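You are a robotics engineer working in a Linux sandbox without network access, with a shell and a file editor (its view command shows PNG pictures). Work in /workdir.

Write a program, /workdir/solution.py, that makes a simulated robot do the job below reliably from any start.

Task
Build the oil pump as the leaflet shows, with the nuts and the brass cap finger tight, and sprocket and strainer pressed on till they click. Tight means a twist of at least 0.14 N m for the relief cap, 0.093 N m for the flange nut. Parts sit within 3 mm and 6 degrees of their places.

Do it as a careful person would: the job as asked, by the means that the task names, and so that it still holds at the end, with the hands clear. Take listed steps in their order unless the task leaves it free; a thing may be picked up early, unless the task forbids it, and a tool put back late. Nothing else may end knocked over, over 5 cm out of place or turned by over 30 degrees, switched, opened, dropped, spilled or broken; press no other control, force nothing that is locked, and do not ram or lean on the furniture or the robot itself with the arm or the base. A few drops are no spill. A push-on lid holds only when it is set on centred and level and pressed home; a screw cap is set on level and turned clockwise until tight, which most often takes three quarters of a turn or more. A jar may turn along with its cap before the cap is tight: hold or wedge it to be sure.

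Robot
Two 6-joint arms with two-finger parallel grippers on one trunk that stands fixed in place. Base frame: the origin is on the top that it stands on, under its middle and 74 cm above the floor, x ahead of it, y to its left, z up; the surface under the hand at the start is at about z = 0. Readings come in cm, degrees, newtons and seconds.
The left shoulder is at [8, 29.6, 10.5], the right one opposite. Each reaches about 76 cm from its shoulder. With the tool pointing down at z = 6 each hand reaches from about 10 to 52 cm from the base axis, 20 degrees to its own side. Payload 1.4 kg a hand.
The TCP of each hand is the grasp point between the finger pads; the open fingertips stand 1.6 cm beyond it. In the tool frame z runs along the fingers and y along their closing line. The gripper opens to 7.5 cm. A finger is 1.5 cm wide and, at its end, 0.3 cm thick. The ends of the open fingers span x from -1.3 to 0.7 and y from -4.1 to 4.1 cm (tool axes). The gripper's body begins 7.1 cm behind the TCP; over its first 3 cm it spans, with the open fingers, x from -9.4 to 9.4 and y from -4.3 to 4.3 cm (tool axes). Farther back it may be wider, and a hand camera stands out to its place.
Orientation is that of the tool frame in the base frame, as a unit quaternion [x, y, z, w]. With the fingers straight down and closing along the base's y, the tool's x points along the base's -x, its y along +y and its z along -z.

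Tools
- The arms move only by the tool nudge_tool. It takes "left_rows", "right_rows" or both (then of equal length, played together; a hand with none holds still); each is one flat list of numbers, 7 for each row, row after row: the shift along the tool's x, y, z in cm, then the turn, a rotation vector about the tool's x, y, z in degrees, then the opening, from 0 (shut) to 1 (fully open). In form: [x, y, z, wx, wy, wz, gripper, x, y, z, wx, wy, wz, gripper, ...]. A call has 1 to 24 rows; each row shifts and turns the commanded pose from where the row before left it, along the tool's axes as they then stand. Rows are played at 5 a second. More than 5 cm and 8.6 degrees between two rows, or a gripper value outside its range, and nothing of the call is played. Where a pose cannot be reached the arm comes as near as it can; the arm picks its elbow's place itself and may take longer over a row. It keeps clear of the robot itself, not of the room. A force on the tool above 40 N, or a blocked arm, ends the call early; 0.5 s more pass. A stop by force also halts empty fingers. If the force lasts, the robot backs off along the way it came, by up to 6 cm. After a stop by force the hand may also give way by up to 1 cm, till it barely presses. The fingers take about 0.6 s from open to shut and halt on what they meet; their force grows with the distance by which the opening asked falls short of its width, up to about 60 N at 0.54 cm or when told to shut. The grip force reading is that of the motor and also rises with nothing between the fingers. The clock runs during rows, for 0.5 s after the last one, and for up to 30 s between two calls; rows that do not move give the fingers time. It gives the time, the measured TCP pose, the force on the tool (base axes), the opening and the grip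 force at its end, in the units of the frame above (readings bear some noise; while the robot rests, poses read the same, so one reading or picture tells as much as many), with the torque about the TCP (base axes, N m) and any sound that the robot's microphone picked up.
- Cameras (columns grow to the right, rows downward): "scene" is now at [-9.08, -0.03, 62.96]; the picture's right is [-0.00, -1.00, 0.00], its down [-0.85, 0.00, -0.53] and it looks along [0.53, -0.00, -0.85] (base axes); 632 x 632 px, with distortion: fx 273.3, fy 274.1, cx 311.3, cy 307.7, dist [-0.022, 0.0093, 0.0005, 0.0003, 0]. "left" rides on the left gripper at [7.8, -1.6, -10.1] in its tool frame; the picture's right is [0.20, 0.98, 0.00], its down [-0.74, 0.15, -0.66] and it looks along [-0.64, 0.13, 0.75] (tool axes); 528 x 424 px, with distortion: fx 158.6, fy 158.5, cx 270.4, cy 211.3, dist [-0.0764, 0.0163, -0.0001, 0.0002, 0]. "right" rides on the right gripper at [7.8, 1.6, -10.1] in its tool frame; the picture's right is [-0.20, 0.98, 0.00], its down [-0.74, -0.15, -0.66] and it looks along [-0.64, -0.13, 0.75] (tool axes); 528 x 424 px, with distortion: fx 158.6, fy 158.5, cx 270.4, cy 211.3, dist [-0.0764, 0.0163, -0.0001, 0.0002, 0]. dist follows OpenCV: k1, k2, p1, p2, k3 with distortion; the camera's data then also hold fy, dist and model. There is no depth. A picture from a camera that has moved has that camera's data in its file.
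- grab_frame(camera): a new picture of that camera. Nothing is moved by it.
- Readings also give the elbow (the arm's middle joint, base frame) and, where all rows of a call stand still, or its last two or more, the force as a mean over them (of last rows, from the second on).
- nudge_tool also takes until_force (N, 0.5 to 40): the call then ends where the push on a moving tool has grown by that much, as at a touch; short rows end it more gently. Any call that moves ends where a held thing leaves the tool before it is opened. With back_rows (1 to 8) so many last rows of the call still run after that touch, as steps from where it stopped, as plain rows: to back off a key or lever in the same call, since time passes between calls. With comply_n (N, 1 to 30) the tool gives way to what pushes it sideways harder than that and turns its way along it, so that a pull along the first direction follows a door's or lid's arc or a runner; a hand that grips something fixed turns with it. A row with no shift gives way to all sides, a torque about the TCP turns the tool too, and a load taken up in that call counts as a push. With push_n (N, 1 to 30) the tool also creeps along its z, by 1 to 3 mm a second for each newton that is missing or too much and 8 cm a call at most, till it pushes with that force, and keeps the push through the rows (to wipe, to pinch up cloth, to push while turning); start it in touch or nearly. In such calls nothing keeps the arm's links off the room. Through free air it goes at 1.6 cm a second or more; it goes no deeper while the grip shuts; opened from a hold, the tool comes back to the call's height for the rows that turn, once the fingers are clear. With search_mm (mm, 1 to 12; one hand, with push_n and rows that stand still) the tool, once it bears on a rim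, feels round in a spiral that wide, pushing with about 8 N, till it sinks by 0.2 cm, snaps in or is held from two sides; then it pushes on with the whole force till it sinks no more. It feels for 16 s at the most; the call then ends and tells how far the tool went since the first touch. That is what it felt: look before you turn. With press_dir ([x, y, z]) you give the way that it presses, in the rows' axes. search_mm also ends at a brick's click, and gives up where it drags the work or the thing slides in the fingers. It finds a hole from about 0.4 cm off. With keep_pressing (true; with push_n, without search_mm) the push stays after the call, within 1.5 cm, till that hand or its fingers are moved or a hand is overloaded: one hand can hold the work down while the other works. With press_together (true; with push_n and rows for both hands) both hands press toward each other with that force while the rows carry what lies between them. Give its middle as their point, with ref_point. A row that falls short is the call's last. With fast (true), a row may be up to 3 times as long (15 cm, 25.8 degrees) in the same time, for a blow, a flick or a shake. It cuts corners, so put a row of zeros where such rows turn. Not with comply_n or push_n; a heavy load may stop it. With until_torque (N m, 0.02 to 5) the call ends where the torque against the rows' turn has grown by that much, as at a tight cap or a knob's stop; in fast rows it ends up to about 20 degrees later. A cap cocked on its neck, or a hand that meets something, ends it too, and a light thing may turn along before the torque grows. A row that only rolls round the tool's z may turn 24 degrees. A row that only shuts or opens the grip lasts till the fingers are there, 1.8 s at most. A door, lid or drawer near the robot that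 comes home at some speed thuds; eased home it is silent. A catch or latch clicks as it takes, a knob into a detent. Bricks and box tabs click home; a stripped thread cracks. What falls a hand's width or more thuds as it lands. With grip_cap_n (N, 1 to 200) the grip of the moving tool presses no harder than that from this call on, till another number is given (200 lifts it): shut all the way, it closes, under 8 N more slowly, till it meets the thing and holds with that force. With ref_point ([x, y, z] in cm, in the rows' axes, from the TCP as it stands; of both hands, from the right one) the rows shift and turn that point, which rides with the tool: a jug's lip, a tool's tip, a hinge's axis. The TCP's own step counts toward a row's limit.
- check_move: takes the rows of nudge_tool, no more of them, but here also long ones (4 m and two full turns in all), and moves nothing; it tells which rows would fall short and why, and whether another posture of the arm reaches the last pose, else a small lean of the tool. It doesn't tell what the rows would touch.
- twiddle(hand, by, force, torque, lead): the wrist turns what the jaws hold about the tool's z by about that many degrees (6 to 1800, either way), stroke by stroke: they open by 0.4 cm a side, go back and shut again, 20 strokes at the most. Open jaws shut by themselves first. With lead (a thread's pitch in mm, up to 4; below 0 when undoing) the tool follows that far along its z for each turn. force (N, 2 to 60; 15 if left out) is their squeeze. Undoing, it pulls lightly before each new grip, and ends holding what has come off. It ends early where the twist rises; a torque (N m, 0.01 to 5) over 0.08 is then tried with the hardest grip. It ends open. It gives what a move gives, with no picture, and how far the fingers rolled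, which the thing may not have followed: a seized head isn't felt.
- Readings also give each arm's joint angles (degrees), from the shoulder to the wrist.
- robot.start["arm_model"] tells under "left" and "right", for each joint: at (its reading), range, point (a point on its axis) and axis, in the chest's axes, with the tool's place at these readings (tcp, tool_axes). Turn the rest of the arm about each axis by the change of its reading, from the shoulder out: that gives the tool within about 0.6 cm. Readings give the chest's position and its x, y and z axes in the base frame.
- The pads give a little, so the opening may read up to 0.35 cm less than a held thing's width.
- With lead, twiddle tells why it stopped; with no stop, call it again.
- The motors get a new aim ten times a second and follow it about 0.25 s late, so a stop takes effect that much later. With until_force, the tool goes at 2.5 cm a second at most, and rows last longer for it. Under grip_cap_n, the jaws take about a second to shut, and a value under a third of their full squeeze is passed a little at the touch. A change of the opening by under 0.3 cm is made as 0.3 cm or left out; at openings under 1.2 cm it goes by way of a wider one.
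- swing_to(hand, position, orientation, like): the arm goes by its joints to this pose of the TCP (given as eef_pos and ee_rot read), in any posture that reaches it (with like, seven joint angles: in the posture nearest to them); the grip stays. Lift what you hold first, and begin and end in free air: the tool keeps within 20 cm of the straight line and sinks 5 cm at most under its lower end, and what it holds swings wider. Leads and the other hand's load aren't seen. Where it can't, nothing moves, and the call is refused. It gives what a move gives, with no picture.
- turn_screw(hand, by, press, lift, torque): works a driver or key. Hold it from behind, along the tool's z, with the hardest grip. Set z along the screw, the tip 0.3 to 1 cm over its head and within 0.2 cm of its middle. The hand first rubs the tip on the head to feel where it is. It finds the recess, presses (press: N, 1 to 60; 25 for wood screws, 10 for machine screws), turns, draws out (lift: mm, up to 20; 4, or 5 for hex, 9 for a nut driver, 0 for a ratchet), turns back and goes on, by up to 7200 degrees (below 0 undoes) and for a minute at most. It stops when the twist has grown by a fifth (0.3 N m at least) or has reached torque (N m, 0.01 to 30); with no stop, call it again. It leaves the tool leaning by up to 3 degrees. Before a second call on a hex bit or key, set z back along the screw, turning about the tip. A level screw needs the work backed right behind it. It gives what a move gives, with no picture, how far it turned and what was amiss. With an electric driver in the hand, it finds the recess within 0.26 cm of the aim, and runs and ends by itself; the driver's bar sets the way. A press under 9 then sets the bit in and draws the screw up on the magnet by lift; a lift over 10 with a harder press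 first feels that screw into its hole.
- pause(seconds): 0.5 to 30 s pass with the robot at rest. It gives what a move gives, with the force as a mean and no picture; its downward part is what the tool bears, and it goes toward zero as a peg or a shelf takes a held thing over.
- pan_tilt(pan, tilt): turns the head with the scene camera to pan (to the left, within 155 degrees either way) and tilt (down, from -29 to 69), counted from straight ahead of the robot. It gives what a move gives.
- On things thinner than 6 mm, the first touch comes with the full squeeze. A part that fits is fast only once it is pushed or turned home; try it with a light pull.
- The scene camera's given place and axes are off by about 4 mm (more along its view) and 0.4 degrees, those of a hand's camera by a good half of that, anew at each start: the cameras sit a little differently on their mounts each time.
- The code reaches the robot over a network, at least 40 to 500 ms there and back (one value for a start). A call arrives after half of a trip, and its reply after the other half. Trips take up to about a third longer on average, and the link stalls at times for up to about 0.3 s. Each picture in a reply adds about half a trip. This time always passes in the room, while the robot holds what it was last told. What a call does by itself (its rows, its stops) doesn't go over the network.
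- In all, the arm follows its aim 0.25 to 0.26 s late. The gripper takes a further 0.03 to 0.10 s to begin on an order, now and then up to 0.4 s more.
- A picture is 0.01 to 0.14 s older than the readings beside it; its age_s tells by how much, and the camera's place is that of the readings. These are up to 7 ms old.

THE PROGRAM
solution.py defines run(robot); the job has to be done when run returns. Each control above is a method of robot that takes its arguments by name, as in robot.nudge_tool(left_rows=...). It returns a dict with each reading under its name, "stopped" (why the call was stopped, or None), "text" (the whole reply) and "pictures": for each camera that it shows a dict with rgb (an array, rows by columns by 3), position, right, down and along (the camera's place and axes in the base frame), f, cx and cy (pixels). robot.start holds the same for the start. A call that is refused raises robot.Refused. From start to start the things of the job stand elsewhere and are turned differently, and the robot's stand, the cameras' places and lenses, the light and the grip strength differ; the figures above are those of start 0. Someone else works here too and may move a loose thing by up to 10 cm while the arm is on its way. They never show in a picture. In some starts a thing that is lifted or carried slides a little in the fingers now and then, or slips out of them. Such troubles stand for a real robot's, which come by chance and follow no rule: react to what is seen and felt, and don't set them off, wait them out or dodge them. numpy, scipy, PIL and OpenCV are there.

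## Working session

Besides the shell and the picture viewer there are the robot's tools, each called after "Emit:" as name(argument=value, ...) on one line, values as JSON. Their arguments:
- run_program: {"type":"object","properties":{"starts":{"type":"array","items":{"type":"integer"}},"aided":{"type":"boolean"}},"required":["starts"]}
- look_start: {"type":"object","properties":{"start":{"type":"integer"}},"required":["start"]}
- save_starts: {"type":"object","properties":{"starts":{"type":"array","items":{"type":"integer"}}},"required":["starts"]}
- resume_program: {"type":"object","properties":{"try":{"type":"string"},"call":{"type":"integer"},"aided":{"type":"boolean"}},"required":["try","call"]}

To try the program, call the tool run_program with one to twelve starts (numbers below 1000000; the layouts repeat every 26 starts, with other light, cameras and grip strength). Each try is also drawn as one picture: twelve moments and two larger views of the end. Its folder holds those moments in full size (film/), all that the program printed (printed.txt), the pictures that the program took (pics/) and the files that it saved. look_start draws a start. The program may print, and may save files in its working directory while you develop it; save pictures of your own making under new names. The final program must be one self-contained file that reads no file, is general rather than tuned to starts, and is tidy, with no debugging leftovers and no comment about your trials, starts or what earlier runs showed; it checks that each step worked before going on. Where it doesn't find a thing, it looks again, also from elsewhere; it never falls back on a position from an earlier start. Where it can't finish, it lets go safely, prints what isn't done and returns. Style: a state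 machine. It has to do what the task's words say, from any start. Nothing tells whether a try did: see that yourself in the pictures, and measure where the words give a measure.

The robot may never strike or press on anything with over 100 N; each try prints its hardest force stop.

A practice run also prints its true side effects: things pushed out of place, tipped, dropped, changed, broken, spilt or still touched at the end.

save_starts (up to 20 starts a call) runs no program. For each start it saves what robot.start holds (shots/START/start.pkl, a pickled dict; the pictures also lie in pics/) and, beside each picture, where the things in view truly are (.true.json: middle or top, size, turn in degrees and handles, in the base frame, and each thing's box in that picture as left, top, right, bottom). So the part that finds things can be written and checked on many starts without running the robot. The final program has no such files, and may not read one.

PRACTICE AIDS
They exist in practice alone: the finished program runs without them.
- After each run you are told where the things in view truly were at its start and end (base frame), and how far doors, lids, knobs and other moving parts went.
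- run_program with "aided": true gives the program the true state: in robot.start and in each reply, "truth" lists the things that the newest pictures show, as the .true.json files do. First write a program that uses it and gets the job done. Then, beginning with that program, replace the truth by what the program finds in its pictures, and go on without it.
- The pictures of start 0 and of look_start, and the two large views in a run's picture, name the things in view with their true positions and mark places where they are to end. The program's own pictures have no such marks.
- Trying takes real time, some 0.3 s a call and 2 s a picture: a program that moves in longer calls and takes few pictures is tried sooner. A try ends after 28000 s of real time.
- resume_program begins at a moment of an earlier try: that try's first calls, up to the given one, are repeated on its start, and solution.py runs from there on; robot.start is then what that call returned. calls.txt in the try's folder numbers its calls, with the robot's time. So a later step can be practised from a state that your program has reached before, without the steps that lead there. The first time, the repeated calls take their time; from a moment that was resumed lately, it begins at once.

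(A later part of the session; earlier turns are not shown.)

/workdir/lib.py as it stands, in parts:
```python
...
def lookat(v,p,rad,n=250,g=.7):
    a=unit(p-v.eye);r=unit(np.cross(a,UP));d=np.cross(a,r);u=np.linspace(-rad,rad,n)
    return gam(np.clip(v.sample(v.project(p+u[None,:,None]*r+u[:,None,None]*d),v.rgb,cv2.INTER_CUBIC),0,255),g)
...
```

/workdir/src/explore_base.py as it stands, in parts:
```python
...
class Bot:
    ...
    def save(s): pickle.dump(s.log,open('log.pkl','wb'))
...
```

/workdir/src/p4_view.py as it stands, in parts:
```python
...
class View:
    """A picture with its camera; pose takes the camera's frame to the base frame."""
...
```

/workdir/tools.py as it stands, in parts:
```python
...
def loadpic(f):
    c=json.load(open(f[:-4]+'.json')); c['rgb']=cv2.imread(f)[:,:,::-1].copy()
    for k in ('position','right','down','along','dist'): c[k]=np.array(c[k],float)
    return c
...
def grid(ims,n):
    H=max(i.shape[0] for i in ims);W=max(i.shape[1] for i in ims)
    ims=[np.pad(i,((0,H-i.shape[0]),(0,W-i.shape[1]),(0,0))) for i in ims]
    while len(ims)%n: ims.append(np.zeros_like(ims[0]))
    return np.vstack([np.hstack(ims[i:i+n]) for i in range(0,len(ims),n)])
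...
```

```bash
cd /workdir && cat src/p5_find.py; cat lib.py; ls dev; cat dev/trace.py
```

```text
# ---------------------------------------------------------------------------
# Finding things in pictures
# ---------------------------------------------------------------------------

CHANCE_SUPPORT, CERTAIN_SUPPORT, PLAIN_SUPPORT, CERTAIN_LEAD = 0.3, 0.47, 0.55, 18
PART_LEVEL, INSPECTED_RADIUS = 1.2, 3.5
COLOURED = (LEAFLET, NUT, CAP, SPRING)


def patches(mask, least):
    """The outlines, in pixels, of the connected patches of a mask."""
    outlines, _ = cv2.findContours(mask.astype(np.uint8), cv2.RETR_LIST, cv2.CHAIN_APPROX_NONE)
    return [outline[:, 0] for outline in outlines if -cv2.contourArea(outline, oriented=True) > least]


def best_fit(solid, poses, view, doubt, pivot=None, others=(), tries=3000):
    """The best fit of a solid near any of some poses."""
    fits = [fit(solid, start, [view], doubt, pivot, others, expected=pose)
            for pose in poses for start in search(solid, pose, view, doubt, pivot, others, tries, 1 + tries // 1000)]
    return max(fits, key=lambda found: found.support, default=None)


def find_body(view):
    """The pump body's pose, starting from its blue plate, which may show in two pieces."""
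    pieces = [view.on_level(outline, PLATE_TOP)[:, :2].astype(np.float32)
              for outline in patches(view.colours[..., 1] < -0.5, 30)]
    plates = []
    for pair in itertools.combinations_with_replacement([p for p in pieces if np.abs(p).max() < 90], 2):
        middle, sides, angle = cv2.minAreaRect(np.vstack(pair))
        plate = shift(*middle, 0) @ turn_z(angle + 90 * (sides[0] < sides[1]))
        plates.append((length(np.subtract((max(sides), min(sides)), PLATE_SIZE)), plate))
    poses = [plate @ turn_z(angle) @ shift(-PLATE_MIDDLE[0], -PLATE_MIDDLE[1], 0)
             for misfit, plate in sorted(plates, key=lambda entry: entry[0])[:2] if misfit < 4 for angle in (0, 180)]
    found = best_fit(BODY, poses, view, (0.8, 0.8, 0.01, 0.01, 0.01, 4))
    return found.pose if found and found.support > 0.5 else None


def find_leaflet(view, body):
    """The pose of the leaflet: a light sheet somewhere behind the pump, with darker things all round it."""
    greyer, _, lighter = np.moveaxis(view.colours, -1, 0)
    votes = cv2.blur(np.where((greyer > 0.05) & (lighter > -0.1), 1, -1).astype(np.float32) * view.usable, (5, 5))
    foot, head = (ring[:2] for ring in LEAFLET_SHEET.rings())
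    across, up = (share[:, None] for share in combinations(*[np.r_[-0.06, np.linspace(0.04, 0.96, 14), 1.06]] * 2))
    points = foot[0] + across * (foot[1] - foot[0]) + up * (head[0] - foot[0])
    weights = np.where(np.maximum(np.abs(across - 0.5), np.abs(up - 0.5)) < 0.5, 1, -2)
    x, y, heading = combinations(np.arange(-20, 21, 1.5), np.arange(6, 30, 1.5), np.arange(-20, 21, 4))
    poses = body @ shift(x, y, 0) @ turn_z(heading)
    best = np.argmax(view.sample(view.project(apply(poses, points)), votes) @ weights)
    found = best_fit(LEAFLET, [poses[best]], view, (1.0, 1.0, 0.6, 0.4, 0.4, 3), others=[(BODY, body)])
    foot = view.on_level([view.project(found.pose[:3, 3])], 0)[0]
    return shift(foot) @ turn_z(bearing(found.pose[:3, 0])) if found.support > 0.65 else None


def resting_pivot(solid, pose):
    """A level frame in the middle of a part; if the part lies, x runs along it."""
    return shift(apply(pose, solid.middle)) @ turn_z(bearing(pose[:3, 2]))


def resting_doubt(kind, pose, place, heading):
    if 20 < tilt_of(pose) < 160:
        return covariance((place, place, 0.12, 3, 4, heading))
    return covariance((place, place, 0.06, 0.3, 0.3, heading if kind.period else 0.1))


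def landings(view, pixel, kind, pose, shapes):
    """The shifts that take a resting pose along the line of sight through a pixel onto the bench or onto a shape."""
    middle = apply(pose, kind.solid.middle)
    heights = np.arange(0, PLATE_TOP + 0.2 if kind.colour == GREY else STUD_TOP + 0.2, 0.1)
    feet = view.on_level([pixel], heights[:, None] + middle[2]) - middle[2] * UP
    sunk = np.any([solid.contains(apply(inverse(place), feet + 0.05 * UP)) for solid, place in shapes], 0)
    borne = np.any([solid.contains(apply(inverse(place), feet - 0.06 * UP)) for solid, place in shapes], 0)
    return shift(feet[(heights == 0) | (borne & ~sunk)] - middle * (1, 1, 0))


def nudged(view, solid, pose, pixels):
    """A pose, moved on its level so that the solid moves by some pixels in the view."""
    middle = apply(pose, solid.middle)
    return shift(view.on_level([view.project(middle) + pixels], middle[2])[0] - middle) @ pose


def match_silhouette(view, solid, pose, votes, centre):
    """The greatest sum of votes, which lie round a centre, under a solid's silhouette, and the pose that gives it."""
    polygons = view.polygons(solid, pose) or [np.zeros((1, 1, 2), np.int32)]
    left, top, wide, high = cv2.boundingRect(np.vstack(polygons))
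    if max(wide, high) > len(votes):
        return 0.0, pose
    template = np.zeros((high, wide), np.float32)
    for polygon in polygons:
        cv2.fillConvexPoly(template, polygon - (left, top), 1)
    skip = np.maximum((len(votes) - np.array([wide, high])) // 2 - len(votes) // 6, 0)
    sums = cv2.matchTemplate(votes[skip[1]:len(votes) - skip[1], skip[0]:len(votes) - skip[0]], template, cv2.TM_CCORR)
    _, best, _, place = cv2.minMaxLoc(sums)
    return best, nudged(view, solid, pose, centre - len(votes) // 2 + skip + place - (left, top))


def centred(view, solid, pose, centre):
    pixels = view.project(apply(pose, solid.corners))
    return nudged(view, solid, pose, centre - (pixels.min(0) + pixels.max(0)) / 2)


def guesses(view, blob, unseen, kinds, shapes):
    """Kinds and poses whose silhouette is like a blob of pixels, each with how like it is, up to 1."""
    left, top, wide, high = cv2.boundingRect(blob.astype(np.uint8))
    centre, size = np.array([left + wide // 2, top + high // 2]), max(wide, high) * 3 // 2 + 6
    found = []
    for kind in kinds:
        own = blob & (view.foreground == kind.colour)
        if np.sum(~grown(~own, 1)) < 0.1 * blob.sum():
            continue
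        votes = np.where(own, 1, np.where(unseen | (view.foreground >= 0), -0.1, -1)).astype(np.float32)
        votes = cv2.getRectSubPix(votes, (2 * size + 1,) * 2, centre.astype(float))
        for poses in (landing @ group for group in kind.resting_poses
                      for landing in landings(view, centre, kind, group[0], shapes)):
            matches = [match_silhouette(view, kind.solid, centred(view, kind.solid, pose, centre), votes, centre)
                       for pose in poses]
            least = 0.75 * max(total for total, _ in matches)
            sums, poses = zip(*(match_silhouette(view, kind.solid, pose, votes, centre) if total > least
                                else (total, pose) for total, pose in matches))
            picked = []
            for k in np.argsort(sums)[::-1]:
                if sums[k] > 0.88 * max(sums) and all(abs(wrap(k - other, len(sums))) > 1 for other in picked):
                    picked.append(k)
            found += [(sums[k] / own.sum(), kind, poses[k]) for k in picked[:8]]
    best = max((guess[0] for guess in found), default=0)
    return [guess for guess in found if guess[0] > 0.7 * best > 0]


def share_hidden(view, unseen, solid, pose):
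    silhouette = view.covered_by([(solid, pose)])
    return np.sum(silhouette & unseen) / (silhouette.sum() + 1)


def identify(views, blob, unseen, kinds, shapes):
    """The part that best explains a blob in the first view and the edges there in all of them, or None."""
    options = [(-np.inf, None)]
    for likeness, kind, pose in guesses(views[0], blob, unseen, kinds, shapes):
        solid, pivot = kind.solid, resting_pivot(kind.solid, pose)
        doubt = resting_doubt(kind, pose, 0.15 + solid.radius / 20, 8)
        first = best_fit(solid, [pose], views[0], doubt, pivot, shapes, 1000)
        fits = [first] + [best_fit(solid, [first.pose], view, resting_doubt(kind, pose, 0.2, 2), pivot, shapes, 300)
                          for view in views[1:] if first.support > CHANCE_SUPPORT]
        count = sum(found.count for found in fits)
        support = sum(found.support * found.count for found in fits) / (count + 1)
        merit = likeness ** 2 * (support - CHANCE_SUPPORT) * count * solid.spacing
        needed = 0.45 - 0.2 * likeness
        if count > 20 and support > needed + min(share_hidden(views[0], unseen, solid, first.pose) / 2, 0.2):
            options.append((merit * (1.0 if round(tilt_of(pose)) == kind.tilts[0] else 0.9),
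                            Thing(solid, first.pose, kind, support, support > CERTAIN_SUPPORT)))
    return max(options, key=lambda option: option[0])[1]


def foot_excess(view, pose):
    """How much farther the shaft of a lying short gear seems to stand out at its foot than at its head, if it shows."""
    wheel = pose @ shift(0, 0, (GEAR_WHEEL.low + GEAR_WHEEL.high) / 2)
    eye = unit(apply(inverse(wheel), view.eye))
    if abs(eye[2]) > 0.6 or abs(tilt_of(pose) - 90) > 25:
        return 0.0
    sides, heights, ends = wheel @ turn_z(bearing(eye) + np.linspace(-70, 70, 13)), np.arange(1.95, 2.75, 0.02), []
    for way in (-UP, UP):
        lines = view.project(apply(sides, np.outer(heights, way) + (0.68, 0, 0)))
        change = contrast(np.gradient(view.sample(lines, smooth=cv2.INTER_CUBIC), axis=1))
        ends.append(np.average(heights, weights=change.mean(0) ** 2 + 1e-9))
    return ends[0] - ends[1]


def tell_gears_apart(views, gear, kinds, shapes):
    """Which gear it is and which way round it lies: only the lengths of the shaft's ends tell."""
    flipped = gear.pose @ shift(0, 0, GEAR_WHEEL.low + GEAR_WHEEL.high) @ turn_x(180)
    twins = [(kind, pose) for kind in GEARS for pose in (gear.pose, flipped)
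             if kind in kinds and min(abs(tilt_of(pose) - tilt) for tilt in kind.tilts) < 22]
    if len(twins) < 2:
        return gear
    pivot, scores = resting_pivot(*gear.shape), np.zeros(len(twins))
    for view in views:
        seen = best_fit(gear.solid, [gear.pose], view, resting_doubt(gear.kind, gear.pose, 0.2, 2), pivot, shapes, 1000)
        fits = [fit(kind.solid, seen.pose @ inverse(gear.pose) @ pose, [view], (0.1, 0.1, 0.1, 2, 2, 2), pivot, shapes,
                    (2, 1.5, 1.5)) for kind, pose in twins]
        votes = np.where(view.foreground >= 0, 1, -1) * ~blind_spots(view, shapes, 0.3)
        pixel_area = length(view.eye - gear.middle) ** 2 / np.prod(view.focal)
        scores += [(found.support - CERTAIN_SUPPORT) * found.count
                   + 5 * pixel_area * votes[view.covered_by([(kind.solid, found.pose)])].sum()
                   + 100 * np.clip(foot_excess(view, found.pose), -0.2, 0) * (kind is SHORT)
                   for (kind, _), found in zip(twins, fits)]
    kind, pose = twins[scores.argmax()]
    return Thing(kind.solid, pose, kind, gear.support, gear.certain and np.diff(np.sort(scores))[-1] > CERTAIN_LEAD)


def hidden_by(view, shapes, margin):
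    """The pixels that show some shapes or come within a margin of them."""
    nudges = shift(*circle(margin, corners=4).T, 0)
    return grown(view.covered_by([(solid, nudge @ pose) for solid, pose in shapes for nudge in nudges]), 2)


def blind_spots(view, fixtures, margin):
    """The pixels in which no loose part would stand out; before grey things brass and red ones do."""
    body = next(pose for solid, pose in fixtures if solid is BODY)
    warmer = cv2.GaussianBlur(view.colours[..., 1], (0, 0), 1)
    grey = [(BODY_BUT_BLUE if solid is BODY else solid, pose) for solid, pose in fixtures if solid not in COLOURED]
    return ((view.usable == 0) | np.any(np.abs(apply(inverse(body), view.places(0))[..., :2]) > BENCH_TOP, -1)
            | hidden_by(view, [(solid, pose) for solid, pose in fixtures if solid in COLOURED], margin)
            | hidden_by(view, grey, margin) & ~grown(warmer > 0.65, 1)
            | hidden_by(view, [(BODY, body)], margin) & grown(warmer < -0.27, 1))


def blobs(view, unseen):
    """Yields the blobs that stand out from the bench and have the size of parts, each with its place."""
    mask = grown(~grown(unseen | (view.foreground < 0), 1), 1)
    _, labels, stats, centres = cv2.connectedComponentsWithStats(mask.astype(np.uint8))
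    for label in 1 + np.argsort(-stats[1:, cv2.CC_STAT_AREA]):
        place = view.on_level([centres[label]], PART_LEVEL)[0]
        distance, depth = length(place - view.eye), (place - view.eye) @ view.pose[:3, 2]
        if 1.2 < stats[label, cv2.CC_STAT_AREA] * depth ** 3 / distance / np.prod(view.focal) < 250:
            yield labels == label, place


def blob_at(view, unseen, place):
    """The largest blob that reaches to near a place, or None."""
    near = np.linalg.norm(view.places(PART_LEVEL)[..., :2] - place[:2], axis=-1) < INSPECTED_RADIUS
    return next((blob for blob, _ in blobs(view, unseen) if np.any(blob & near)), None)


def find_parts(views, place, kinds, fixtures):
    """The parts that lie near a place, going by the blobs in the first of the views."""
    parts, shapes = [], list(fixtures)
    unseen = blind_spots(views[0], shapes, 0.3)
    for _ in range(6):
        blob = blob_at(views[0], unseen, place)
        if blob is None:
            break
        part = identify(views, blob, unseen, kinds, shapes)
        if part:
            parts.append(tell_gears_apart(views, part, kinds, shapes) if part.kind in GEARS else part)
            shapes.append(parts[-1].shape)
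            blob = grown(views[0].covered_by(shapes[-1:]), 4)
        unseen |= blob
    return parts
import glob
from tools import *
for f in sorted(glob.glob('/workdir/src/p[0-9]*.py')):
    exec(compile(open(f).read(),f,'exec'))
def draw(view,items,scale=3,margin=12,others=(),box=None,g=.7):
    px=[]
    for i,(s,T) in enumerate(items):
        o=Outline(view,s,T,[it for j,it in enumerate(items) if j!=i]+list(others)); px.append(o.place(T)[1])
    allp=np.vstack(px)
    H,W=view.rgb.shape[:2]
    if box is None:
        if len(allp)==0: allp=np.array([[0,0],[W,H]])
        lo=np.maximum(allp.min(0)-margin,0).astype(int);hi=np.minimum(allp.max(0)+margin,[W,H]).astype(int)
    else: lo,hi=np.maximum(np.array(box[:2]),0).astype(int),np.minimum(np.array(box[2:]),[W,H]).astype(int)
    if scale>20: scale=scale/max(hi-lo)
    im=cv2.resize(gam(view.rgb[lo[1]:hi[1],lo[0]:hi[0]],g),None,fx=scale,fy=scale,interpolation=cv2.INTER_CUBIC)
    cols=[(255,0,0),(0,255,255),(255,255,0),(255,0,255),(0,255,0)]
    for i,p in enumerate(px):
        for u in (p-lo+.5)*scale-.5: cv2.circle(im,(int(round(u[0]*8)),int(round(u[1]*8))),6,cols[i%5],-1,cv2.LINE_AA,3)
    return im if H==632 else im[::-1,::-1].copy()
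from scipy.spatial import cKDTree
def bundle(build,P,free,obs,rounds=(3,2,2,1.5,1.5),verbose=True):
    """obs: list of dict(view,pose,doubt,pivot,expected,others,key)"""
    P=dict(P)
    for reach in rounds:
        M={}
        for key in {k for o in obs for k in o.get('keys',[None])}:
            bb=(lambda p: build(p,key)) if key is not None else build
            S=bb(P);D=[]
            for k in free:
                S2=bb({**P,k:P[k]+.02})
                d,i=cKDTree(np.c_[S2.points,S2.along*2,S2.faces[0]*.2]).query(np.c_[S.points,S.along*2,S.faces[0]*.2])
                e=S2.points[i]-S.points;e-=S2.along[i]*np.sum(e*S2.along[i],1)[:,None];e/=.02
                e[np.linalg.norm(e,axis=1)>2]=0;D.append(e)
            M[key]=S,np.stack(D,-1)
        H=np.eye(len(free))*100;g=np.zeros(len(free));sup=[]
        for o in obs:
            vs=o.get('views') or [o['view']];SD=[M[k] for k in o.get('keys',[None]*len(vs))]
            f=fit([x[0] for x in SD],o['pose'],vs,o['doubt'],o.get('pivot'),o.get('others',()),reaches=(reach+1,reach),expected=o['expected']);o['pose']=f.pose;o['support']=f.support;sup.append(f.support)
            ols=[(Outline(v,S,f.pose,o.get('others',())),D) for v,(S,D) in zip(vs,SD)];ols=[x for x in ols if len(x[0].index)>4]
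            if not ols: continue
            pts,gain,way,w,DD=(np.concatenate(c) for c in zip(*[ol.measure(f.pose,reach)+(D[ol.index],) for ol,D in ols]))
            w=w/(1+(way/(.4*reach))**2)**2
            pv=o.get('pivot'); pv=shift(o['expected'][:3,3]) if pv is None else pv
            gl=gain@pv[:3,:3];A=np.c_[gl,np.radians(np.cross(apply(inverse(pv),pts),gl))];B=np.einsum('ni,nik->nk',gain@f.pose[:3,:3],DD)
            K=np.diag(1/np.square(o['doubt']));st=inverse(pv)@f.pose@inverse(o['expected'])@pv;st=np.r_[st[:3,3],turn_of(st)]
            Haa=A.T@(A*w[:,None])+K;Hab=A.T@(B*w[:,None])
            H+=B.T@(B*w[:,None])-Hab.T@np.linalg.solve(Haa,Hab);g+=B.T@(w*way)-Hab.T@np.linalg.solve(Haa,A.T@(w*way)-K@st)
        st=np.linalg.solve(H,g)
        for k,s in zip(free,st): P[k]=round(float(P[k]+np.clip(s,-.2,.2)),3)
        if verbose: print(reach,np.mean(sup).round(3),np.abs(st).max().round(3),end=' | ')
    print()
    return P
def toolpose(o,h):
    T=shift(o[h+'_eef_pos']);T[:3,:3]=Rot.from_quat(o[h+'_ee_rot']).as_matrix();return T
def mount0(h):
    sg=1 if h=='right' else -1
    T=shift(7.8,1.6*sg,-10.1);r=unit([-.203*sg,.979,0]);a=unit([-.643,-.1333*sg,.7543]);T[:3,:3]=Rot.from_matrix(np.c_[r,np.cross(a,r),a]).as_matrix();return T
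def calib_mount(h,V):
    vs=[];ss=[]
    for k,c,o in V:
        v=View(c);v.pose=mount0(h);v.usable[268:]=0;vs.append(v);ss.append(fingers(round(o[h+'_grip_width'],1)))
    f=fit(ss,np.eye(4),vs,[.17,.17,.17,.12,.12,.12],shift(v.eye),reaches=(6,5,3,2,1.5,1.5))
    return inverse(f.pose)@mount0(h)
def mask_own(v,M,w):
    keep=v.pose;v.pose=M;v.usable[258:]=0
    for sg in (-1,1):
        for k in range(3):
            P=[(x,sg*(w/2+y),z) for z,b,f,i,o in FINGER[k:k+2] for x in (b,f) for y in (i,o)]
            if k==0: P+=[(.7,sg*(w/2+y),-6.5) for y in (.3,2.5)]
            cv2.fillConvexPoly(v.usable,cv2.convexHull(np.round(v.project(np.array(P))).astype(np.int32)),0)
    v.usable=cv2.erode(v.usable,np.ones((3,3),np.uint8));v.pose=keep
def handview(k,c,o,M):
    v=View(c);v.pose=toolpose(o,k)@M[k];mask_own(v,M[k],o[k+'_grip_width']);return v
def survey_run(s): return ('008' if s<12 else '009' if s<24 else '010')+f'_start{s}'
def all_truth(run):
    out=[]
    for n,kw,o,P in pickle.load(open(f'runs/{run}/log.pkl','rb')):
        for t in o.get('truth',[]):
            if not any(u['name']==t['name'] and length(np.subtract(u['centre'],t['centre']))<1 for u in out): out.append(t)
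    return out
def closeups(run):
    out={}
    for n,rgb,pose,us,f,c,l,T in pickle.load(open(f'runs/{run}/close.pkl','rb')):
        v=View(dict(rgb=rgb,f=f[0],fy=f[1],cx=c[0]+.5,cy=c[1]+.5,dist=l,position=pose[:3,3],right=pose[:3,0],down=pose[:3,1],along=pose[:3,2]));v.usable=us
        out.setdefault(n,(T,[]))[1].append(v)
    return out
def lookat(v,p,rad,n=250,g=.7):
    a=unit(p-v.eye);r=unit(np.cross(a,UP));d=np.cross(a,r);u=np.linspace(-rad,rad,n)
    return gam(np.clip(v.sample(v.project(p+u[None,:,None]*r+u[:,None,None]*d),v.rgb,cv2.INTER_CUBIC),0,255),g)
def mkview(t):
    rgb,pose,us,f,c,l=t
    v=View(dict(rgb=rgb,f=f[0],fy=f[1],cx=c[0]+.5,cy=c[1]+.5,dist=l,position=pose[:3,3],right=pose[:3,0],down=pose[:3,1],along=pose[:3,2]));v.usable=us.copy();return v
def insp(d):
    B,l,o=pickle.load(open(d+'/insp.pkl','rb'));return B,l,[(mkview(v),a,p,t) for v,a,p,t in o]
@lru_cache(None)
def runlog(run): return pickle.load(open(f'/workdir/runs/{run}/log.pkl','rb'))
@lru_cache(None)
def looks(run): return pickle.load(open(f'/workdir/runs/{run}/looks.pkl','rb'))
@lru_cache(None)
def picnums(run): return sorted({int(f.split('/')[-1].split('_')[0]) for f in glob.glob(f'/workdir/runs/{run}/pics/*.png')})
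def look_at(run,call): return next(l for l in looks(run) if l['call']>=call)
def shp(items): return [(globals()[n],p) for n,p in items]
def view_of(run,l):
    p=dict(runlog(run)[l['call']][3][l['arm']],rgb=cv2.imread(f"/workdir/runs/{run}/pics/{picnums(run)[l['pic']]:03d}_{l['arm']}.png")[:,:,::-1].copy())
    class R:
        def grab_frame(s,camera): return {'pictures':{camera:p}}
    a=Arm(R(),{**runlog(run)[0][2],l['arm']+'_grip_width':l['width']},l['arm']);a.mount=l['mount'];v=a.look();v.pose=l['pose'];return v
def truth_at(run,call):
    return next(o['truth'] for n,k,o,p in runlog(run)[call::-1] if 'truth' in o)
def around(v,point,r=5,size=300,items=(),others=()):
    c=v.project(np.array(point,float));w=max(12,r*v.focal[0]/length(point-v.eye))*1.2
    return draw(v,list(items) or [(NUT,shift(500,0,0))],size,box=(*(c-w),*(c+w)),others=others)
@lru_cache(None)
def aims(run,h):
    L=runlog(run);side=SIDE[h];J=lambda o:Arm(None,o,h).joints;T=link_frames(side,J(L[0][2]))[6];out={}
    for i,(n,k,o,p) in enumerate(L):
        if n=='nudge_tool' and h+'_rows' in k and 'text' in o:
            for r in np.reshape(k[h+'_rows'],(-1,7)): T=T@shift(r[:3])@turn(r[3:6])
            if o['stopped'] or 'out of reach' in o['text']: T=link_frames(side,J(o))[6]
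            out[i]=joints_for(side,T),J(o),len(k[h+'_rows'])//7
    return out
ba.py
ba2.py
c1.py
c2.py
c3.py
cal1.py
cal2.py
cal3.py
cal4.py
cal5.py
cal6.py
cal7.py
cal8.py
d1.py
d2.py
d3.py
d4.py
d5.py
d6.py
d7.py
drift.py
ends.py
ends2.py
ends3.py
ends4.py
ends5.py
ends6.py
err.py
ev.py
fake.py
fing.py
guard.py
guardfit.py
idf.py
ih.py
ih2.py
ih3.py
lag.py
lay.py
leans.py
odd.py
only.py
parts.py
peek.py
rec.py
replay.py
selfc.py
sheet.py
state.py
trace.py
tw.py
x1.py
x2.py
x3.py
x4.py
x5.py
x_cal.py
x_self.py
x_self2.py
xb.py
import pickle as _pickle, time as _time, traceback as _tb
np.set_printoptions(suppress=True, linewidth=200)
_TR = open('trace.txt', 'w')
def _f(x):
    if isinstance(x, (np.ndarray, float, np.floating)): return np.round(np.asarray(x, float), 2).tolist()
    return x
def P(*a): print(f'[{len(REC.log)-1} {REC.t:.0f}]', *map(_f, a), flush=True, file=_TR)
class Recorder:
    def __init__(s, robot):
        s.r = robot; s.start = robot.start; s.Refused = robot.Refused; s.log = []; s.t = 0; s.truth = []; globals()['REC'] = s; s.keep('start', {}, robot.start)
    def keep(s, name, kw, o):
        pics = {c: {k: v for k, v in p.items() if k != 'rgb'} for c, p in (o.get('pictures') or {}).items()}
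        s.log.append((name, kw, {k: v for k, v in o.items() if k != 'pictures'}, pics))
        s.t = o.get('t', s.t)
        if 'truth' in o: s.truth = o['truth']
        if o.get('heard'): P('HEARD', o['heard'])
        if o.get('stopped') and 'torque grew' not in o['stopped']: P('STOP', o['stopped'][:110])
        for k in o:
            if 'out of reach' in k: P('SHORT', k[:5], o[k], o[k.split()[0]+'_joint angles'])
        return o
    def __getattr__(s, name):
        def call(**kw):
            try: o = getattr(s.r, name)(**kw)
            except s.Refused as e:
                s.log.append((name, kw, {'refused': str(e)}, {})); P('REFUSED', name, str(e)[:150]); raise
            return s.keep(name, kw, o)
        return call
def _wrap(cls, name, after=None, before=None):
    old = getattr(cls, name)
    def new(*a, **k):
        pre = before(*a, **k) if before else None
        r = old(*a, **k)
        if after: after(r, pre, *a, **k)
        return r
    setattr(cls, name, new)
def _tru(kind, near):
    ts = [t for t in REC.truth if t['name'] == kind.name]
    if not ts: return ''
    t = min(ts, key=lambda t: length(np.subtract(t['centre'], near))); return ('T', t['centre'], t['yaw'], t['tilt'])
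def _state(name):
    old = getattr(Job, name)
    def new(j):
        P('==', name.upper(), j.step.kind.name if j.to_do else '')
        try: r = old(j)
        except Exception as e:
            P('!! SETBACK', type(e).__name__, str(e)[:150], [f'{x.name}:{x.lineno}' for x in _tb.extract_tb(e.__traceback__) if x.name != 'new'][1:]); raise
        if name == 'inspect':
            g = j.grasp; P('  grasp', g.arm.name, 'lean', float(180-tilt_of(g.tool)), 'w', g.width, g.opening, 'merit', g.merit, 'q', g.arm.joints_at(j.thing.pose @ g.tool).round(), g.arm.joints_at(g.target @ g.tool).round(), 'to', g.target[:3, 3])
        if name == 'get_ready': P('  body', j.bench.body.pose[:2, 3], bearing(j.bench.body.pose[:3, 0]), [a.errors[:11].round(1).tolist() for a in j.bench.arms])
        return r
    setattr(Job, name, new)
for _s in State:
    if _s is not State.DONE: _state(_s.name.lower())
_FITS = []
_fit0 = fit
def fit(*a, **k):
    r = _fit0(*a, **k); _FITS.append(round(r.support, 2)); return r
def _F(arm): return np.r_[arm.readings[arm.name+'_contact_force'], arm.readings[arm.name+'_ft_torque'][2]]
_mark = lambda *a, **k: len(_FITS)
_wrap(Lookout, 'inspect', lambda r, _, s, p, arms, k: P('  inspect', p[:2].round(), r[0] and r[0].name, [(t.kind.name, _f(t.middle), round(float(tilt_of(t.pose))), round(t.support, 2)) for t in r[1]]))
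_wrap(Arm, 'take_bearings', lambda r, pre, a, *x: (not r or length(difference(pre[0], a.pose)[:3]) > .15) and P('   bearings', r, _FITS[pre[1]:], difference(pre[0], a.pose)), lambda a, *x: (a.pose, _mark()))
_wrap(Fitter, 'take', lambda r, pre, s, t, g: P('  took', _FITS[pre:], g.arm.width, 'slip', (t.pose @ g.tool)[:3, 3]), _mark)
_wrap(Fitter, 'look_at_load', lambda r, pre, s, a, v: P('   inhand', _FITS[pre[1]:], a.width, straying(shift(pad_point(.25)), a.load.pose @ inverse(pre[0]) @ shift(pad_point(.25)))), lambda s, a, v: (a.load.pose, _mark()))
_wrap(Fitter, 'lower', lambda r, pre, s, a, p, *x: P('   lowered', pre, '->', difference(p, a.load_pose), _F(a)), lambda s, a, p, *x: difference(p, a.load_pose)[:3])
_wrap(Fitter, 'find_load', lambda r, pre, s, a: len(_FITS)-pre[1]>12 and P('   TWOVIEW', _FITS[-14:], straying(PADS, a.load.pose @ inverse(pre[0]) @ PADS), apply(a.load_pose, a.load.solid.middle), _tru(a.load.kind, a.pose[:3, 3])), lambda s, a: (a.load.pose, _mark()))
_wrap(Arm, 'is_allowed', lambda r, _, a, *x: r or P('   BARRED', a.name, a.barred[-1][0].round(), a.width, REC.log[-1][2]['text'][20:130]))
_wrap(Fitter, 'seen_foot', lambda r, _, s, a: P('   height', r[2], length((r-JOB.seat[:3, 3])[:2]), a.load_pose[2, 3], _tru(a.load.kind, a.pose[:3, 3])))
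_wrap(Arm, 'bear_down', lambda r, _, a, p, F: P('    bear', F, a.load_pose[2, 3] if a.load else a.pose[2, 3], _F(a)))
_wrap(Fitter, 'see_seated', lambda r, pre, s, a, t, *x: P('   seated', _FITS[pre:][-4:], r and (r.count, _f(r.pose[2, 3]), _f(straying(t.pose, r.pose))), _tru(t.kind, t.middle)), _mark)
_wrap(Fitter, 'start_thread', lambda r, pre, s, a: P('   thread', r, [(l[2][a.name+'_eef_pos'][2], l[2][a.name+'_contact_force'][2]) for l in REC.log[pre:]]), lambda *a: len(REC.log))
_wrap(Fitter, 'slide', lambda r, pre, s, t, g: P('   slid', pre, t.middle, _tru(t.kind, t.middle)), lambda s, t, g: t.middle)
_mv0 = Arm.move
def _mv(a, *p, **k):
    if 'until_torque' not in k: return _mv0(a, *p, **k)
    w, f0, T, st = a.width, _F(a)[3], a.pose, 'STOP'
    try: _mv0(a, *p, **k); st = ''
    finally: P('   stroke', 'fast' if 'fast' in k else 'slow', st.lower(), round(difference(T, a.pose)[5]), 'w', w, a.width, 'tq', f0, _F(a), difference(a.goal, a.pose)[:3])
Arm.move = _mv
LOOKS = []
def _sn(solid): return next(k for k, v in globals().items() if v is solid)
def _note(v, _, a):
    b = JOB.bench; fr = [f.name for f in _tb.extract_stack() if f.name not in ('new', '_note', 'look')][-2:]
    LOOKS.append(dict(call=len(REC.log)-1, pic=sum(bool(l[3]) for l in REC.log)-1, arm=a.name, width=a.width, mount=a.mount, pose=v.pose, by=fr, todo=len(JOB.to_do), joints=a.joints,
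        fixed=[(_sn(t.solid), t.pose) for t in b.fixed+b.feet], loose=[(_sn(t.solid), t.pose) for t in b.loose], load=a.load and (_sn(a.load.solid), a.load.pose)))
_wrap(Arm, 'look', _note)
_wrap(Arm, 'take_bearings', lambda r, _, a, v, *x: LOOKS[-1].update(pose=v.pose, bearings=r))
def run(robot):
    robot = Recorder(robot); t0 = _time.time()
    try:
        globals()['JOB'] = Job(robot); JOB.run()
    except Exception: P(_tb.format_exc()); raise
    finally:
        _pickle.dump(robot.log, open('log.pkl', 'wb')); _pickle.dump(LOOKS, open('looks.pkl', 'wb')); P('END', _time.time()-t0, _time.process_time())
```

```bash
cd /workdir && ls runs/036_start1013/pics | grep png | sort -n | tail -90 | tr '\n' ' '; awk '{d=$2-p; p=$2; if (d>15) print $0, d}' runs/036_start1013/calls.txt
```

```text
766_right.png 780_right.png 793_right.png 808_right.png 822_right.png 837_right.png 851_right.png 865_right.png 879_right.png 887_right.png 893_scene.png 898_left.png 902_left.png 909_left.png 913_left.png 919_left.png 921_left.png 931_left.png 951_left.png 955_left.png 962_left.png 964_left.png 973_left.png 990_left.png 994_left.png 1001_left.png 1003_left.png 1010_left.png 1030_right.png 1034_right.png 1041_right.png 1043_right.png 1052_right.png 1065_scene.png 1070_right.png 1077_right.png 1081_right.png 1087_right.png 1089_right.png 1096_right.png 1114_scene.png 1121_left.png 1125_left.png 1131_left.png 1133_left.png 1142_left.png 1159_scene.png 1164_right.png 1171_right.png 1175_right.png 1181_right.png 1183_right.png 1191_right.png 1206_scene.png 1213_right.png 1217_right.png 1223_right.png 1225_right.png 1234_right.png 1250_scene.png 1257_left.png 1261_left.png 1267_left.png 1269_left.png 1276_left.png 1294_scene.png 1299_right.png 1306_right.png 1310_right.png 1316_right.png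 1318_right.png 1327_right.png 1341_scene.png 1346_right.png 1350_right.png 1357_left.png 1361_left.png 1367_left.png 1369_left.png 1378_left.png 1394_scene.png 1401_left.png 1405_left.png 1411_left.png 1422_scene.png 1427_left.png 1431_left.png 1437_right.png 1444_right.png 1448_right.png 849 1004.6 s nudge_tool 17.7
928 1125.7 s nudge_tool 18.9
1013 1251.0 s nudge_tool 16.4
1056 1314.9 s nudge_tool 15.5
1105 1389.6 s nudge_tool 16.7
```

```bash
cd /workdir && cat > dev/crops.py <<'E'
"""crops.py RUN out x y z r first last"""
import sys; sys.path.insert(0,'/workdir')
from lib import *
run,out=sys.argv[1:3]; x,y,z,r,a,b=map(float,sys.argv[3:9])
fs=sorted(glob.glob(f'runs/{run}/pics/*.png'),key=lambda f:int(f.split('/')[-1].split('_')[0]))
ims=[]
for f in fs:
    n=int(f.split('/')[-1].split('_')[0])
    if a<=n<=b:
        v=View(loadpic(f)); im=np.ascontiguousarray(lookat(v,np.array([x,y,z]),r,190,.8)); cv2.putText(im,f.split('/')[-1][:-4],(3,13),0,.42,(255,255,0)); ims.append(im)
save(out,grid(ims,8))
E
python3 dev/crops.py 036_start1013 tmp/c1013.png 23 -1 0.8 9 887 1175
```

```text
(no output)
```

View /workdir/tmp/c1013.png

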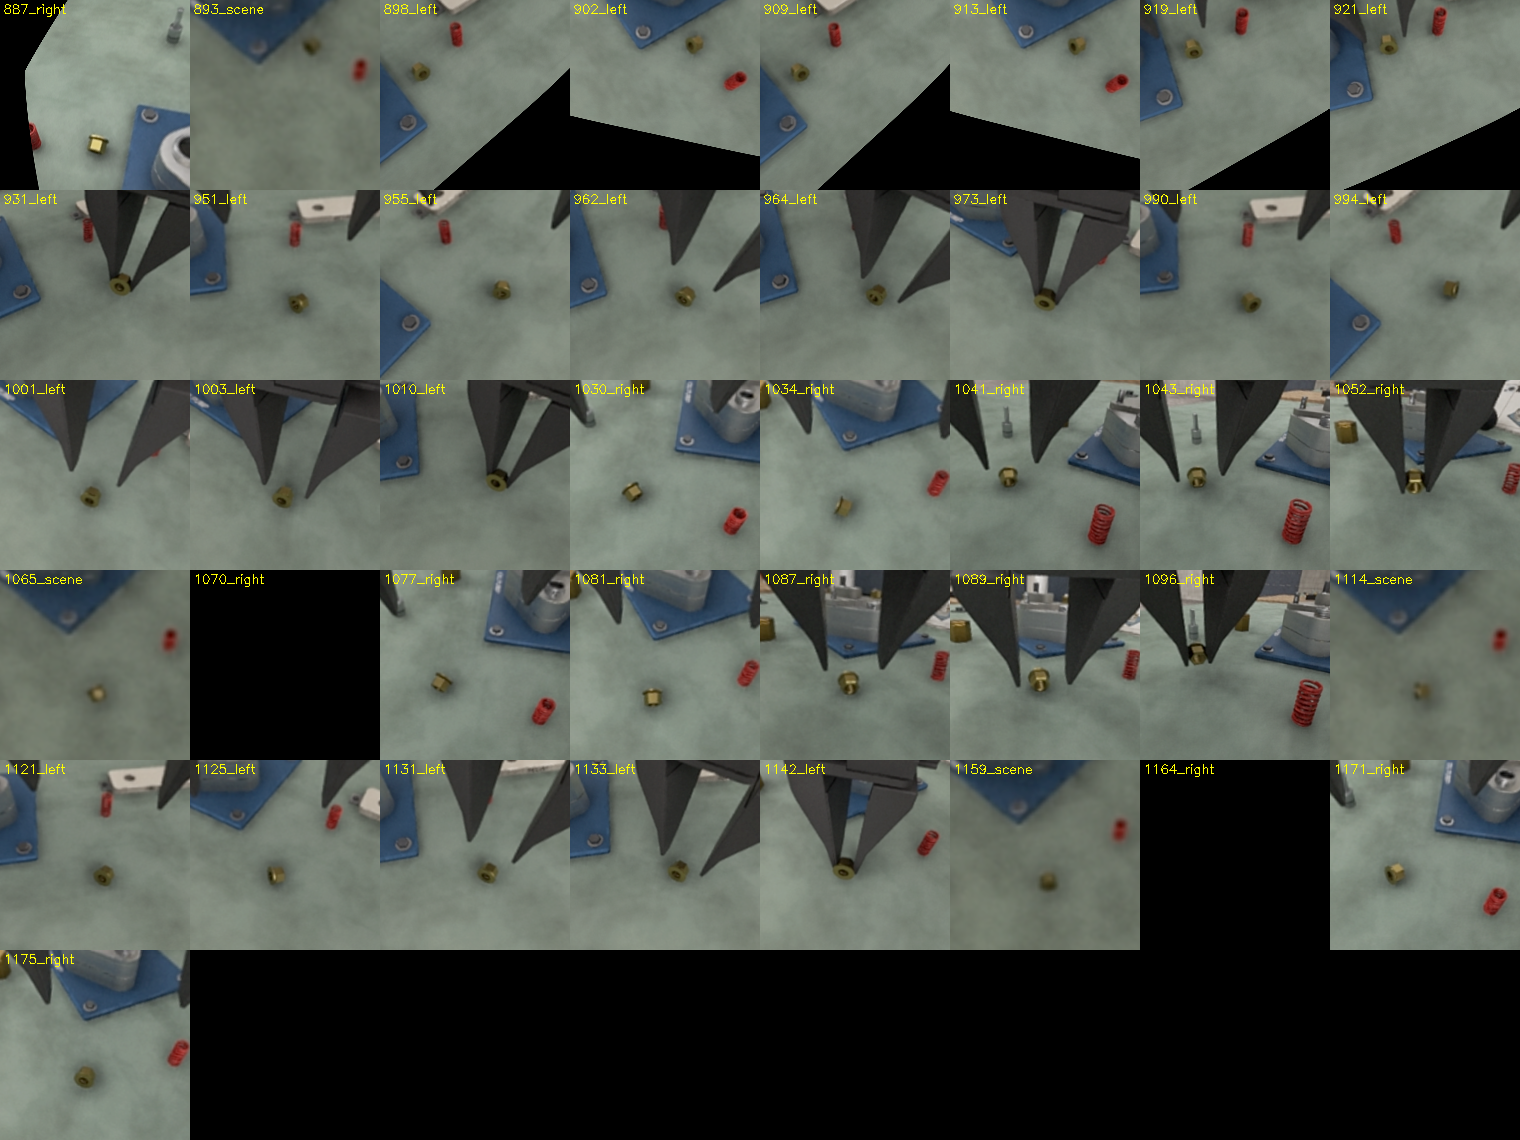

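```bash
cd /workdir && cat dev/state.py dev/fake.py dev/lay.py dev/odd.py dev/only.py; cat ed.py; nproc
```

```text
"""Rebuilds a Job offline from a run's looks and trace."""
import sys,re,ast,os; os.environ['OMP_NUM_THREADS']=os.environ['OPENBLAS_NUM_THREADS']='1'; sys.path.insert(0,'/workdir')
import lib,time
from lib import *
class Robot:
    class Refused(Exception): pass
    def check_move(s,**k): return {'text':'every row is in reach'}
    def __init__(s,o): s.start=o
def state(run,call):
    L=runlog(run); l=[x for x in looks(run) if x['call']<=call][-1]
    rd={}
    for n,k,o,p in L[:call+1]: rd.update(o)
    job=Job(Robot(rd)); b=job.bench
    errs=ast.literal_eval(re.search(r'body .*? (\[\[.*\]\])',open(f'/workdir/runs/{run}/trace.txt').read())[1])
    for a,e in zip(b.arms,errs):
        a.errors[:11]=e
        if length(a.aim-PARKED)<6: a.aim=PARKED.copy()
    KS={k.solid:k for k in KINDS}; b.fixed=[]
    for s,p in shp(l['fixed']):
        if s is ARM_FOOT: continue
        b.fixed.append(Thing(s,p,KS.get(s),leeway={LEAFLET:.7,LARGE_RACK:.2,SMALL_RACK:.2}.get(s,0)))
        if s is BODY: b.body=b.fixed[-1]
    b.bounds.append(Thing(BACK_WALL,b.body.pose))
    b.loose=[Thing(s,p,KS[s]) for s,p in shp(l['loose'])]
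    job.to_do=list(STEPS[-l['todo']:])
    return job
def near(job,xy): return min(job.bench.loose,key=lambda t:length(t.middle[:2]-xy))
NAMES={id(v):k for k,v in vars(lib).items() if isinstance(v,Solid)}
def why(b,a,q,opening,load=None,ignore=()):
    centres,radii=a.balls_at(q[None],opening,load); centres=centres[0]; out={}
    def put(n,g): out[n]=(round(float(g.min()),1),int(g.argmin()))
    put('table',centres[:,2]-radii)
    up=unit(centres[1]-centres[0]); fs=centres-centres[0]+8*up
    g=np.linalg.norm(np.cross(fs,up),axis=-1)-4.8-radii; g[:LINK_BALLS]=9; put('upperarm',g)
    g=np.linalg.norm(fs,axis=-1)-7.3-radii; g[:LINK_BALLS]=9; put('shoulder',g)
    for t in b.fixed+b.loose+b.feet+b.bounds:
        if t in ignore: continue
        g=t.solid.distance(apply(inverse(t.pose),centres))-radii-t.leeway
        if t in b.feet: g[:UPPER_ARM_BALLS]=9
        n=NAMES[id(t.solid)]
        if n not in out or g.min()<out[n][0]: put(n,g)
    for o in b.arms:
        if o is not a:
            p,s=o.balls_at(PARKED,FULL_OPENING); put('other',(np.linalg.norm(centres[:,None]-p,axis=-1)-s).min(1)-radii-1.5)
    out['guard']=(round(float(guard_gap(a.side,q,opening)),1),0)
    return sorted(out.items(),key=lambda kv:kv[1][0])[:3]
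def options(job,t,n=6,emin=-3):
    b=job.bench; tools,widths,merits,sure=grips(t.kind); w=widths.min()+.6
    for a in b.arms:
        q=a.joints_at(t.pose@tools); e=ease(q); ok=np.flatnonzero((e>emin)&((t.pose@tools)[:,2,2]<-.3))
        print(a.name,len(ok))
        if not len(ok): continue
        c=b.clearance(a,q[ok],w,ignore=[t]); eb=ease(a.joints_at(backed_off(t.pose@tools[ok])))
        for k in np.argsort(-np.minimum(e[ok]/4,c))[:n]: print('  ',round(180-float(tilt_of(tools[ok[k]]))),widths[ok[k]],q[ok[k]].round(),e[ok[k]].round(1),eb[k].round(1),c[k].round(2),why(b,a,q[ok[k]],w,ignore=[t]))
"""Offline run of the state machine with an ideal robot and perfect sight: tests planning and routes."""
import sys,os; os.environ['OMP_NUM_THREADS']=os.environ['OPENBLAS_NUM_THREADS']='1'; sys.path.insert(0,'/workdir')
import lib,time,traceback
from lib import *
KN={k.name:k for k in KINDS}
def layout(s):
    f=f'tmp/layout{s}.pkl'
    if not os.path.exists(f):
        V=views(survey_run(s));v=View(V[10][1]);o=V[10][2]
        for h in SIDE:
            a=Arm(None,o,h); v.leave_out(*a.balls_at(a.joints,7.5))
        B=find_body(v);L=find_leaflet(v,B);tr=[]
        for t in all_truth(survey_run(s)):
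            if t['name'] in KN and sum(u['name']==t['name'] for u in tr)<(3 if 'nut' in t['name'] else 1): tr.append(t)
        pickle.dump((B,L,tr),open(f,'wb'))
    return pickle.load(open(f,'rb'))
def true_thing(t,rng):
    k=KN[t['name']]; tilt=t['tilt'] if t['tilt']>5 else 0
    T=turn_z(t['yaw'] if not tilt else rng.uniform(0,360))@turn_y(tilt)@turn_z(k.period/2*(tilt>0))@shift(-k.solid.middle)
    return Thing(k.solid,shift(*t['centre'][:2],-apply(T,k.solid.corners)[:,2].min())@T,k)
class Robot:
    class Refused(Exception): pass
    def check_move(s,**k): return {'text':'every row is in reach'}
    def __init__(s,n): s.start=pickle.load(open(f'shots/{n}/start.pkl','rb'))
ROWS=[0];SLIDE=Fitter.slide
def play(a,path,options): a.aim=path[-1]; a.q=path[-1]; ROWS[0]+=len(path)+2
Arm.set_opening=lambda a,o,**k: setattr(a,'opening',float(np.clip(o,0,7.5)));Arm._play=play;Arm.renew_aim=lambda a:None;Fitter.find_again=lambda *a:None
j0=Arm.joints.fget
Arm.joints=property(lambda a: a.q if hasattr(a,'q') else j0(a))
Arm.width=property(lambda a: a.opening if a.opening else getattr(a,'w',0))
def one(arg):
    s,seed,mod=arg; rng=np.random.default_rng(seed*100+s); B,L,tr=layout(s); out=[]; lib.print=lambda *a: out.append(' '.join(map(str,a)))
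    job=Job(Robot(s)); b=job.bench; t0=time.time(); ROWS[0]=0
    for a in b.arms: a.errors[:11]+=rng.normal(size=11)*ERROR_SPREAD[:11]*(seed>0)
    def ready(j):
        for a in b.arms: a.aim=a.q=PARKED
        b.body=Thing(BODY,B); b.fixed+=[b.body,Thing(LEAFLET,L,leeway=.7),*(Thing(r,B@p,leeway=.2) for r,p in RACKS)]; b.bounds.append(Thing(BACK_WALL,B))
        for t in tr:
            for i in range(200):
                u=dict(t)
                if mod: u['centre']=np.array(t['centre'])+rng.normal(size=3)*5
                if mod==2 and t['name'].split()[-1] in ('gear','piston','spring','cap') and rng.random()<.4: u['tilt']=rng.choice([x for x in KN[t['name']].tilts if 0<x<180])
                th=true_thing(u,rng)
                if b.room_at(th.balls()[:,:3]).min()>(1 if mod else 0) and b.in_workplace(th.middle) and (not mod or (min(length(th.middle-arm_root(x)) for x in (1,-1))<62 and apply(inverse(L),th.middle)[1]<5)): break
            b.loose.append(th)
        for a in b.arms:
            eyes=[]
            while len(eyes)<3 and job.lookout.face(b.body.middle,[a],eyes): eyes.append((a.pose@a.mount)[:3,3])
            d=[round(length(e-b.body.middle)) for e in eyes]
            if len(d)<3 or max(d)>25: out.append(f'{a.name} body views {d}')
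        for th in list(b.loose): insp_(job.lookout,th.middle,b.arms)
        job.to_do=[st for i,st in enumerate(STEPS) if sum(x.kind is st.kind for x in STEPS[:i+1])<=sum(t.kind is st.kind for t in b.loose) and not (st.kind is SHORT and not any(t.kind is LONG for t in b.loose))]
        return State.SEARCH
    def insp_(l,place,arms,kinds=()):
        arm=l.face(place,arms)
        if not arm: out.append(f'no view {place.round()}'); return None,[]
        l.face(place,[arm],[(arm.pose@arm.mount)[:3,3]])
        return arm,[t for t in b.loose if length(t.middle-place)<2]
    def take(f,t,g):
        a=g.arm;a.opening=g.opening;b.travel(a,backed_off(t.pose@g.tool));a.move(t.pose@g.tool);a.w=g.width;a.opening=0
        if g.merit<-3 or 180-tilt_of(g.tool)>t.kind.lean or g.target[2,3]<.1 or length(g.target[:2,3]-B[:2,3])>8: out.append(f"{t.kind.name.split()[-2 if 'gear' in t.kind.name else -1]} {t.middle[:2].round()} tilt {tilt_of(t.pose):.0f} {a.name[0]} m{g.merit:.1f} L{180-tilt_of(g.tool):.0f} {f'RELAY{tilt_of(g.target):.0f}' if length(g.target[:2,3]-B[:2,3])>8 else ''}")
        t.pose=inverse(g.tool);b.loose.remove(t);a.load=t;a.move(shift(0,0,2)@a.goal)
    def set_in(f,a,st,seat):
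        b.travel(a,shift(0,0,st.clear+.8-st.home)@seat@inverse(a.load.pose));a.move(shift(0,0,st.rest-st.home)@seat@inverse(a.load.pose));a.move(shift(0,0,st.rest-st.home)@seat@st.stations[1]@inverse(a.load.pose));a.heard_click=True
    def screw(f,st,t,seat):
        g,lo,hi=choose_turning(b,t,seat);a=g.arm;a.opening=g.opening;lean=180-tilt_of(g.tool)
        if hi-lo<130 or lean>16: out.append(f'screw span {hi-lo} lean {lean:.0f}')
        b.travel(a,shift(0,0,3)@seat@turn_z(hi-5)@g.tool);a.move(*(seat@turn_z(np.linspace(hi-5,lo+5,12))@g.tool));t.pose=seat;f.let_go(a,t,g.opening-.6);return g
    Job.get_ready=ready;Lookout.inspect=insp_;Lookout.search=lambda *a:None;Fitter.take=take;Fitter.set_in=set_in;Fitter.screw=screw
    Fitter.see_seated=lambda f,a,t,*x: Fit(x[0] if x else t.pose,1,100,None);Fitter.look_at_load=lambda *a:None;Arm.look=lambda a:None;Fitter.lower=lambda f,a,p,*x:a.move(p@inverse(a.load.pose))
    Arm.bear_down=lambda a,*x: None;Arm.settle=lambda *a,**k:None
    def slide(f,t,g): out.append(f'SLIDE {t.kind.name} {t.middle[:2].round()} by {(g.target-t.pose)[:2,3].round()} q{g.arm.joints_at(t.pose@g.tool).round()}');SLIDE(f,t,g)
    Fitter.slide=slide
    rec=Job.recover
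    def recover(j):
        ts=[t for t in b.loose if j.to_do and t.kind is j.step.kind]
        if ts: out[-1]+=f' {ts[0].middle[:2].round()} tilt {tilt_of(ts[0].pose):.0f} room {b.room_at(ts[0].balls()[:,:3],ts[0]).min():.1f}'
        for a in b.arms: a.load=None;a.aim=a.q=PARKED
        if j.to_do and j.to_do.pop(0).kind is LONG: b.fixed.append(Thing(LONG_GEAR,B@shift(-1.6,0,1.2),LONG))
        b.setbacks=0
        return State.SEARCH if j.to_do else State.DONE
    Job.recover=recover
    try: job.run()
    except Exception: out.append(traceback.format_exc())
    Job.recover=rec
    return f'{s}/{seed} B{B[:2,3].round()} n{len(tr)} {time.time()-t0:.0f}s {ROWS[0]//5}s: '+' | '.join(o for o in out if o!='The pump is built.').replace('Setback in ','!').replace('to be gripped where it was seen','')
if __name__=='__main__':
    from multiprocessing import Pool
    seed,mod=int(sys.argv[1]),int(sys.argv[2]); ss=[int(x) for x in sys.argv[3:]] or range(26)
    for r in Pool(2).imap(one,[(s,seed,mod) for s in ss]): print(r,flush=True)
def _lay(j):
    b, rnd = j.bench, np.random.default_rng(int(abs(j.bench.arms[0].errors[0]) * 1e6))
    j.to_do = [STEPS[1]]
    j.lookout.search([s.kind for s in STEPS])
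    thing = next(t for t in b.loose if t.kind is SHORT)
    for k in range(7):
        grasp = None
        for _ in range(40):
            spot = np.array([rnd.uniform(18, 45), rnd.uniform(-35, 35), .5])
            if b.room_at(spot[None], thing)[0] < 4 or not b.in_workplace(spot): continue
            poses = turn_z(rnd.uniform(0, 360)) @ turn_y(90) @ turn_z(np.arange(18, 360, 36))
            poses = shift(*spot[:2], -apply(poses[0], thing.solid.corners)[:, 2].min()) @ poses @ shift(0, 0, -2.4)
            grasp = choose_grasp(b, thing, Errand(poses), b.arms)
            if grasp and b.has_way(grasp.arm, thing.pose @ grasp.tool): break
        j.grasp, j.thing = grasp, thing
        j.fitter.take(thing, grasp)
        j.fitter.set_down(grasp)
        known = thing.pose
        if k == 6: break
        arm, parts = j.lookout.inspect(thing.middle, [grasp.arm], [SHORT])
        thing = parts[0]
        wrong = thing.pose[:3, 2] @ known[:3, 2] < 0
        P('LAID', wrong, thing.certain, bearing(thing.pose[:3, 2]), bearing(known[:3, 2]), _tru(SHORT, thing.middle))
        print('wrong' if wrong else 'ok', thing.certain, end='; ')
        if wrong: thing.pose = thing.pose @ shift(0, 0, 5) @ turn_x(180)
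    return State.DONE
Job.search = _lay
Job.recover = lambda j: State.DONE
import pickle,sys,glob,re
for d in sorted(glob.glob(f'/workdir/runs/{sys.argv[1]}*')):
    L=pickle.load(open(d+'/log.pkl','rb'));n=0
    for i,(name,kw,o,P) in enumerate(L):
        if name!='nudge_tool': continue
        e=[l for l in o['text'].split('\n') if not l.startswith(('t:','left_','right_','chest','head','left joints','right joints'))]
        if e and n<int(sys.argv[2]):
            n+=1;h='left' if 'left_rows' in kw else 'right'
            print(d[-8:],i,h,len(kw[h+'_rows'])//7,o[h+'_joint angles'],o['stopped'] is not None,' | '.join(e)[:330])
_ready = Job.get_ready
def _ready2(j):
    r = _ready(j)
    j.to_do = [STEPS[2], STEPS[3], STEPS[4], STEPS[5]] if j.bench.body.pose[1, 3] < 20 else [STEPS[0], STEPS[2], STEPS[9]]
    return r
Job.get_ready = _ready2
def sub(f,a,b):
    s=open(f).read(); assert s.count(a)==1,(f,a,s.count(a)); open(f,'w').write(s.replace(a,b))
def between(f,a,b,new):
    s=open(f).read(); i=s.index(a); j=s.index(b,i) if b else len(s); open(f,'w').write(s[:i]+new+s[j:])
2
```

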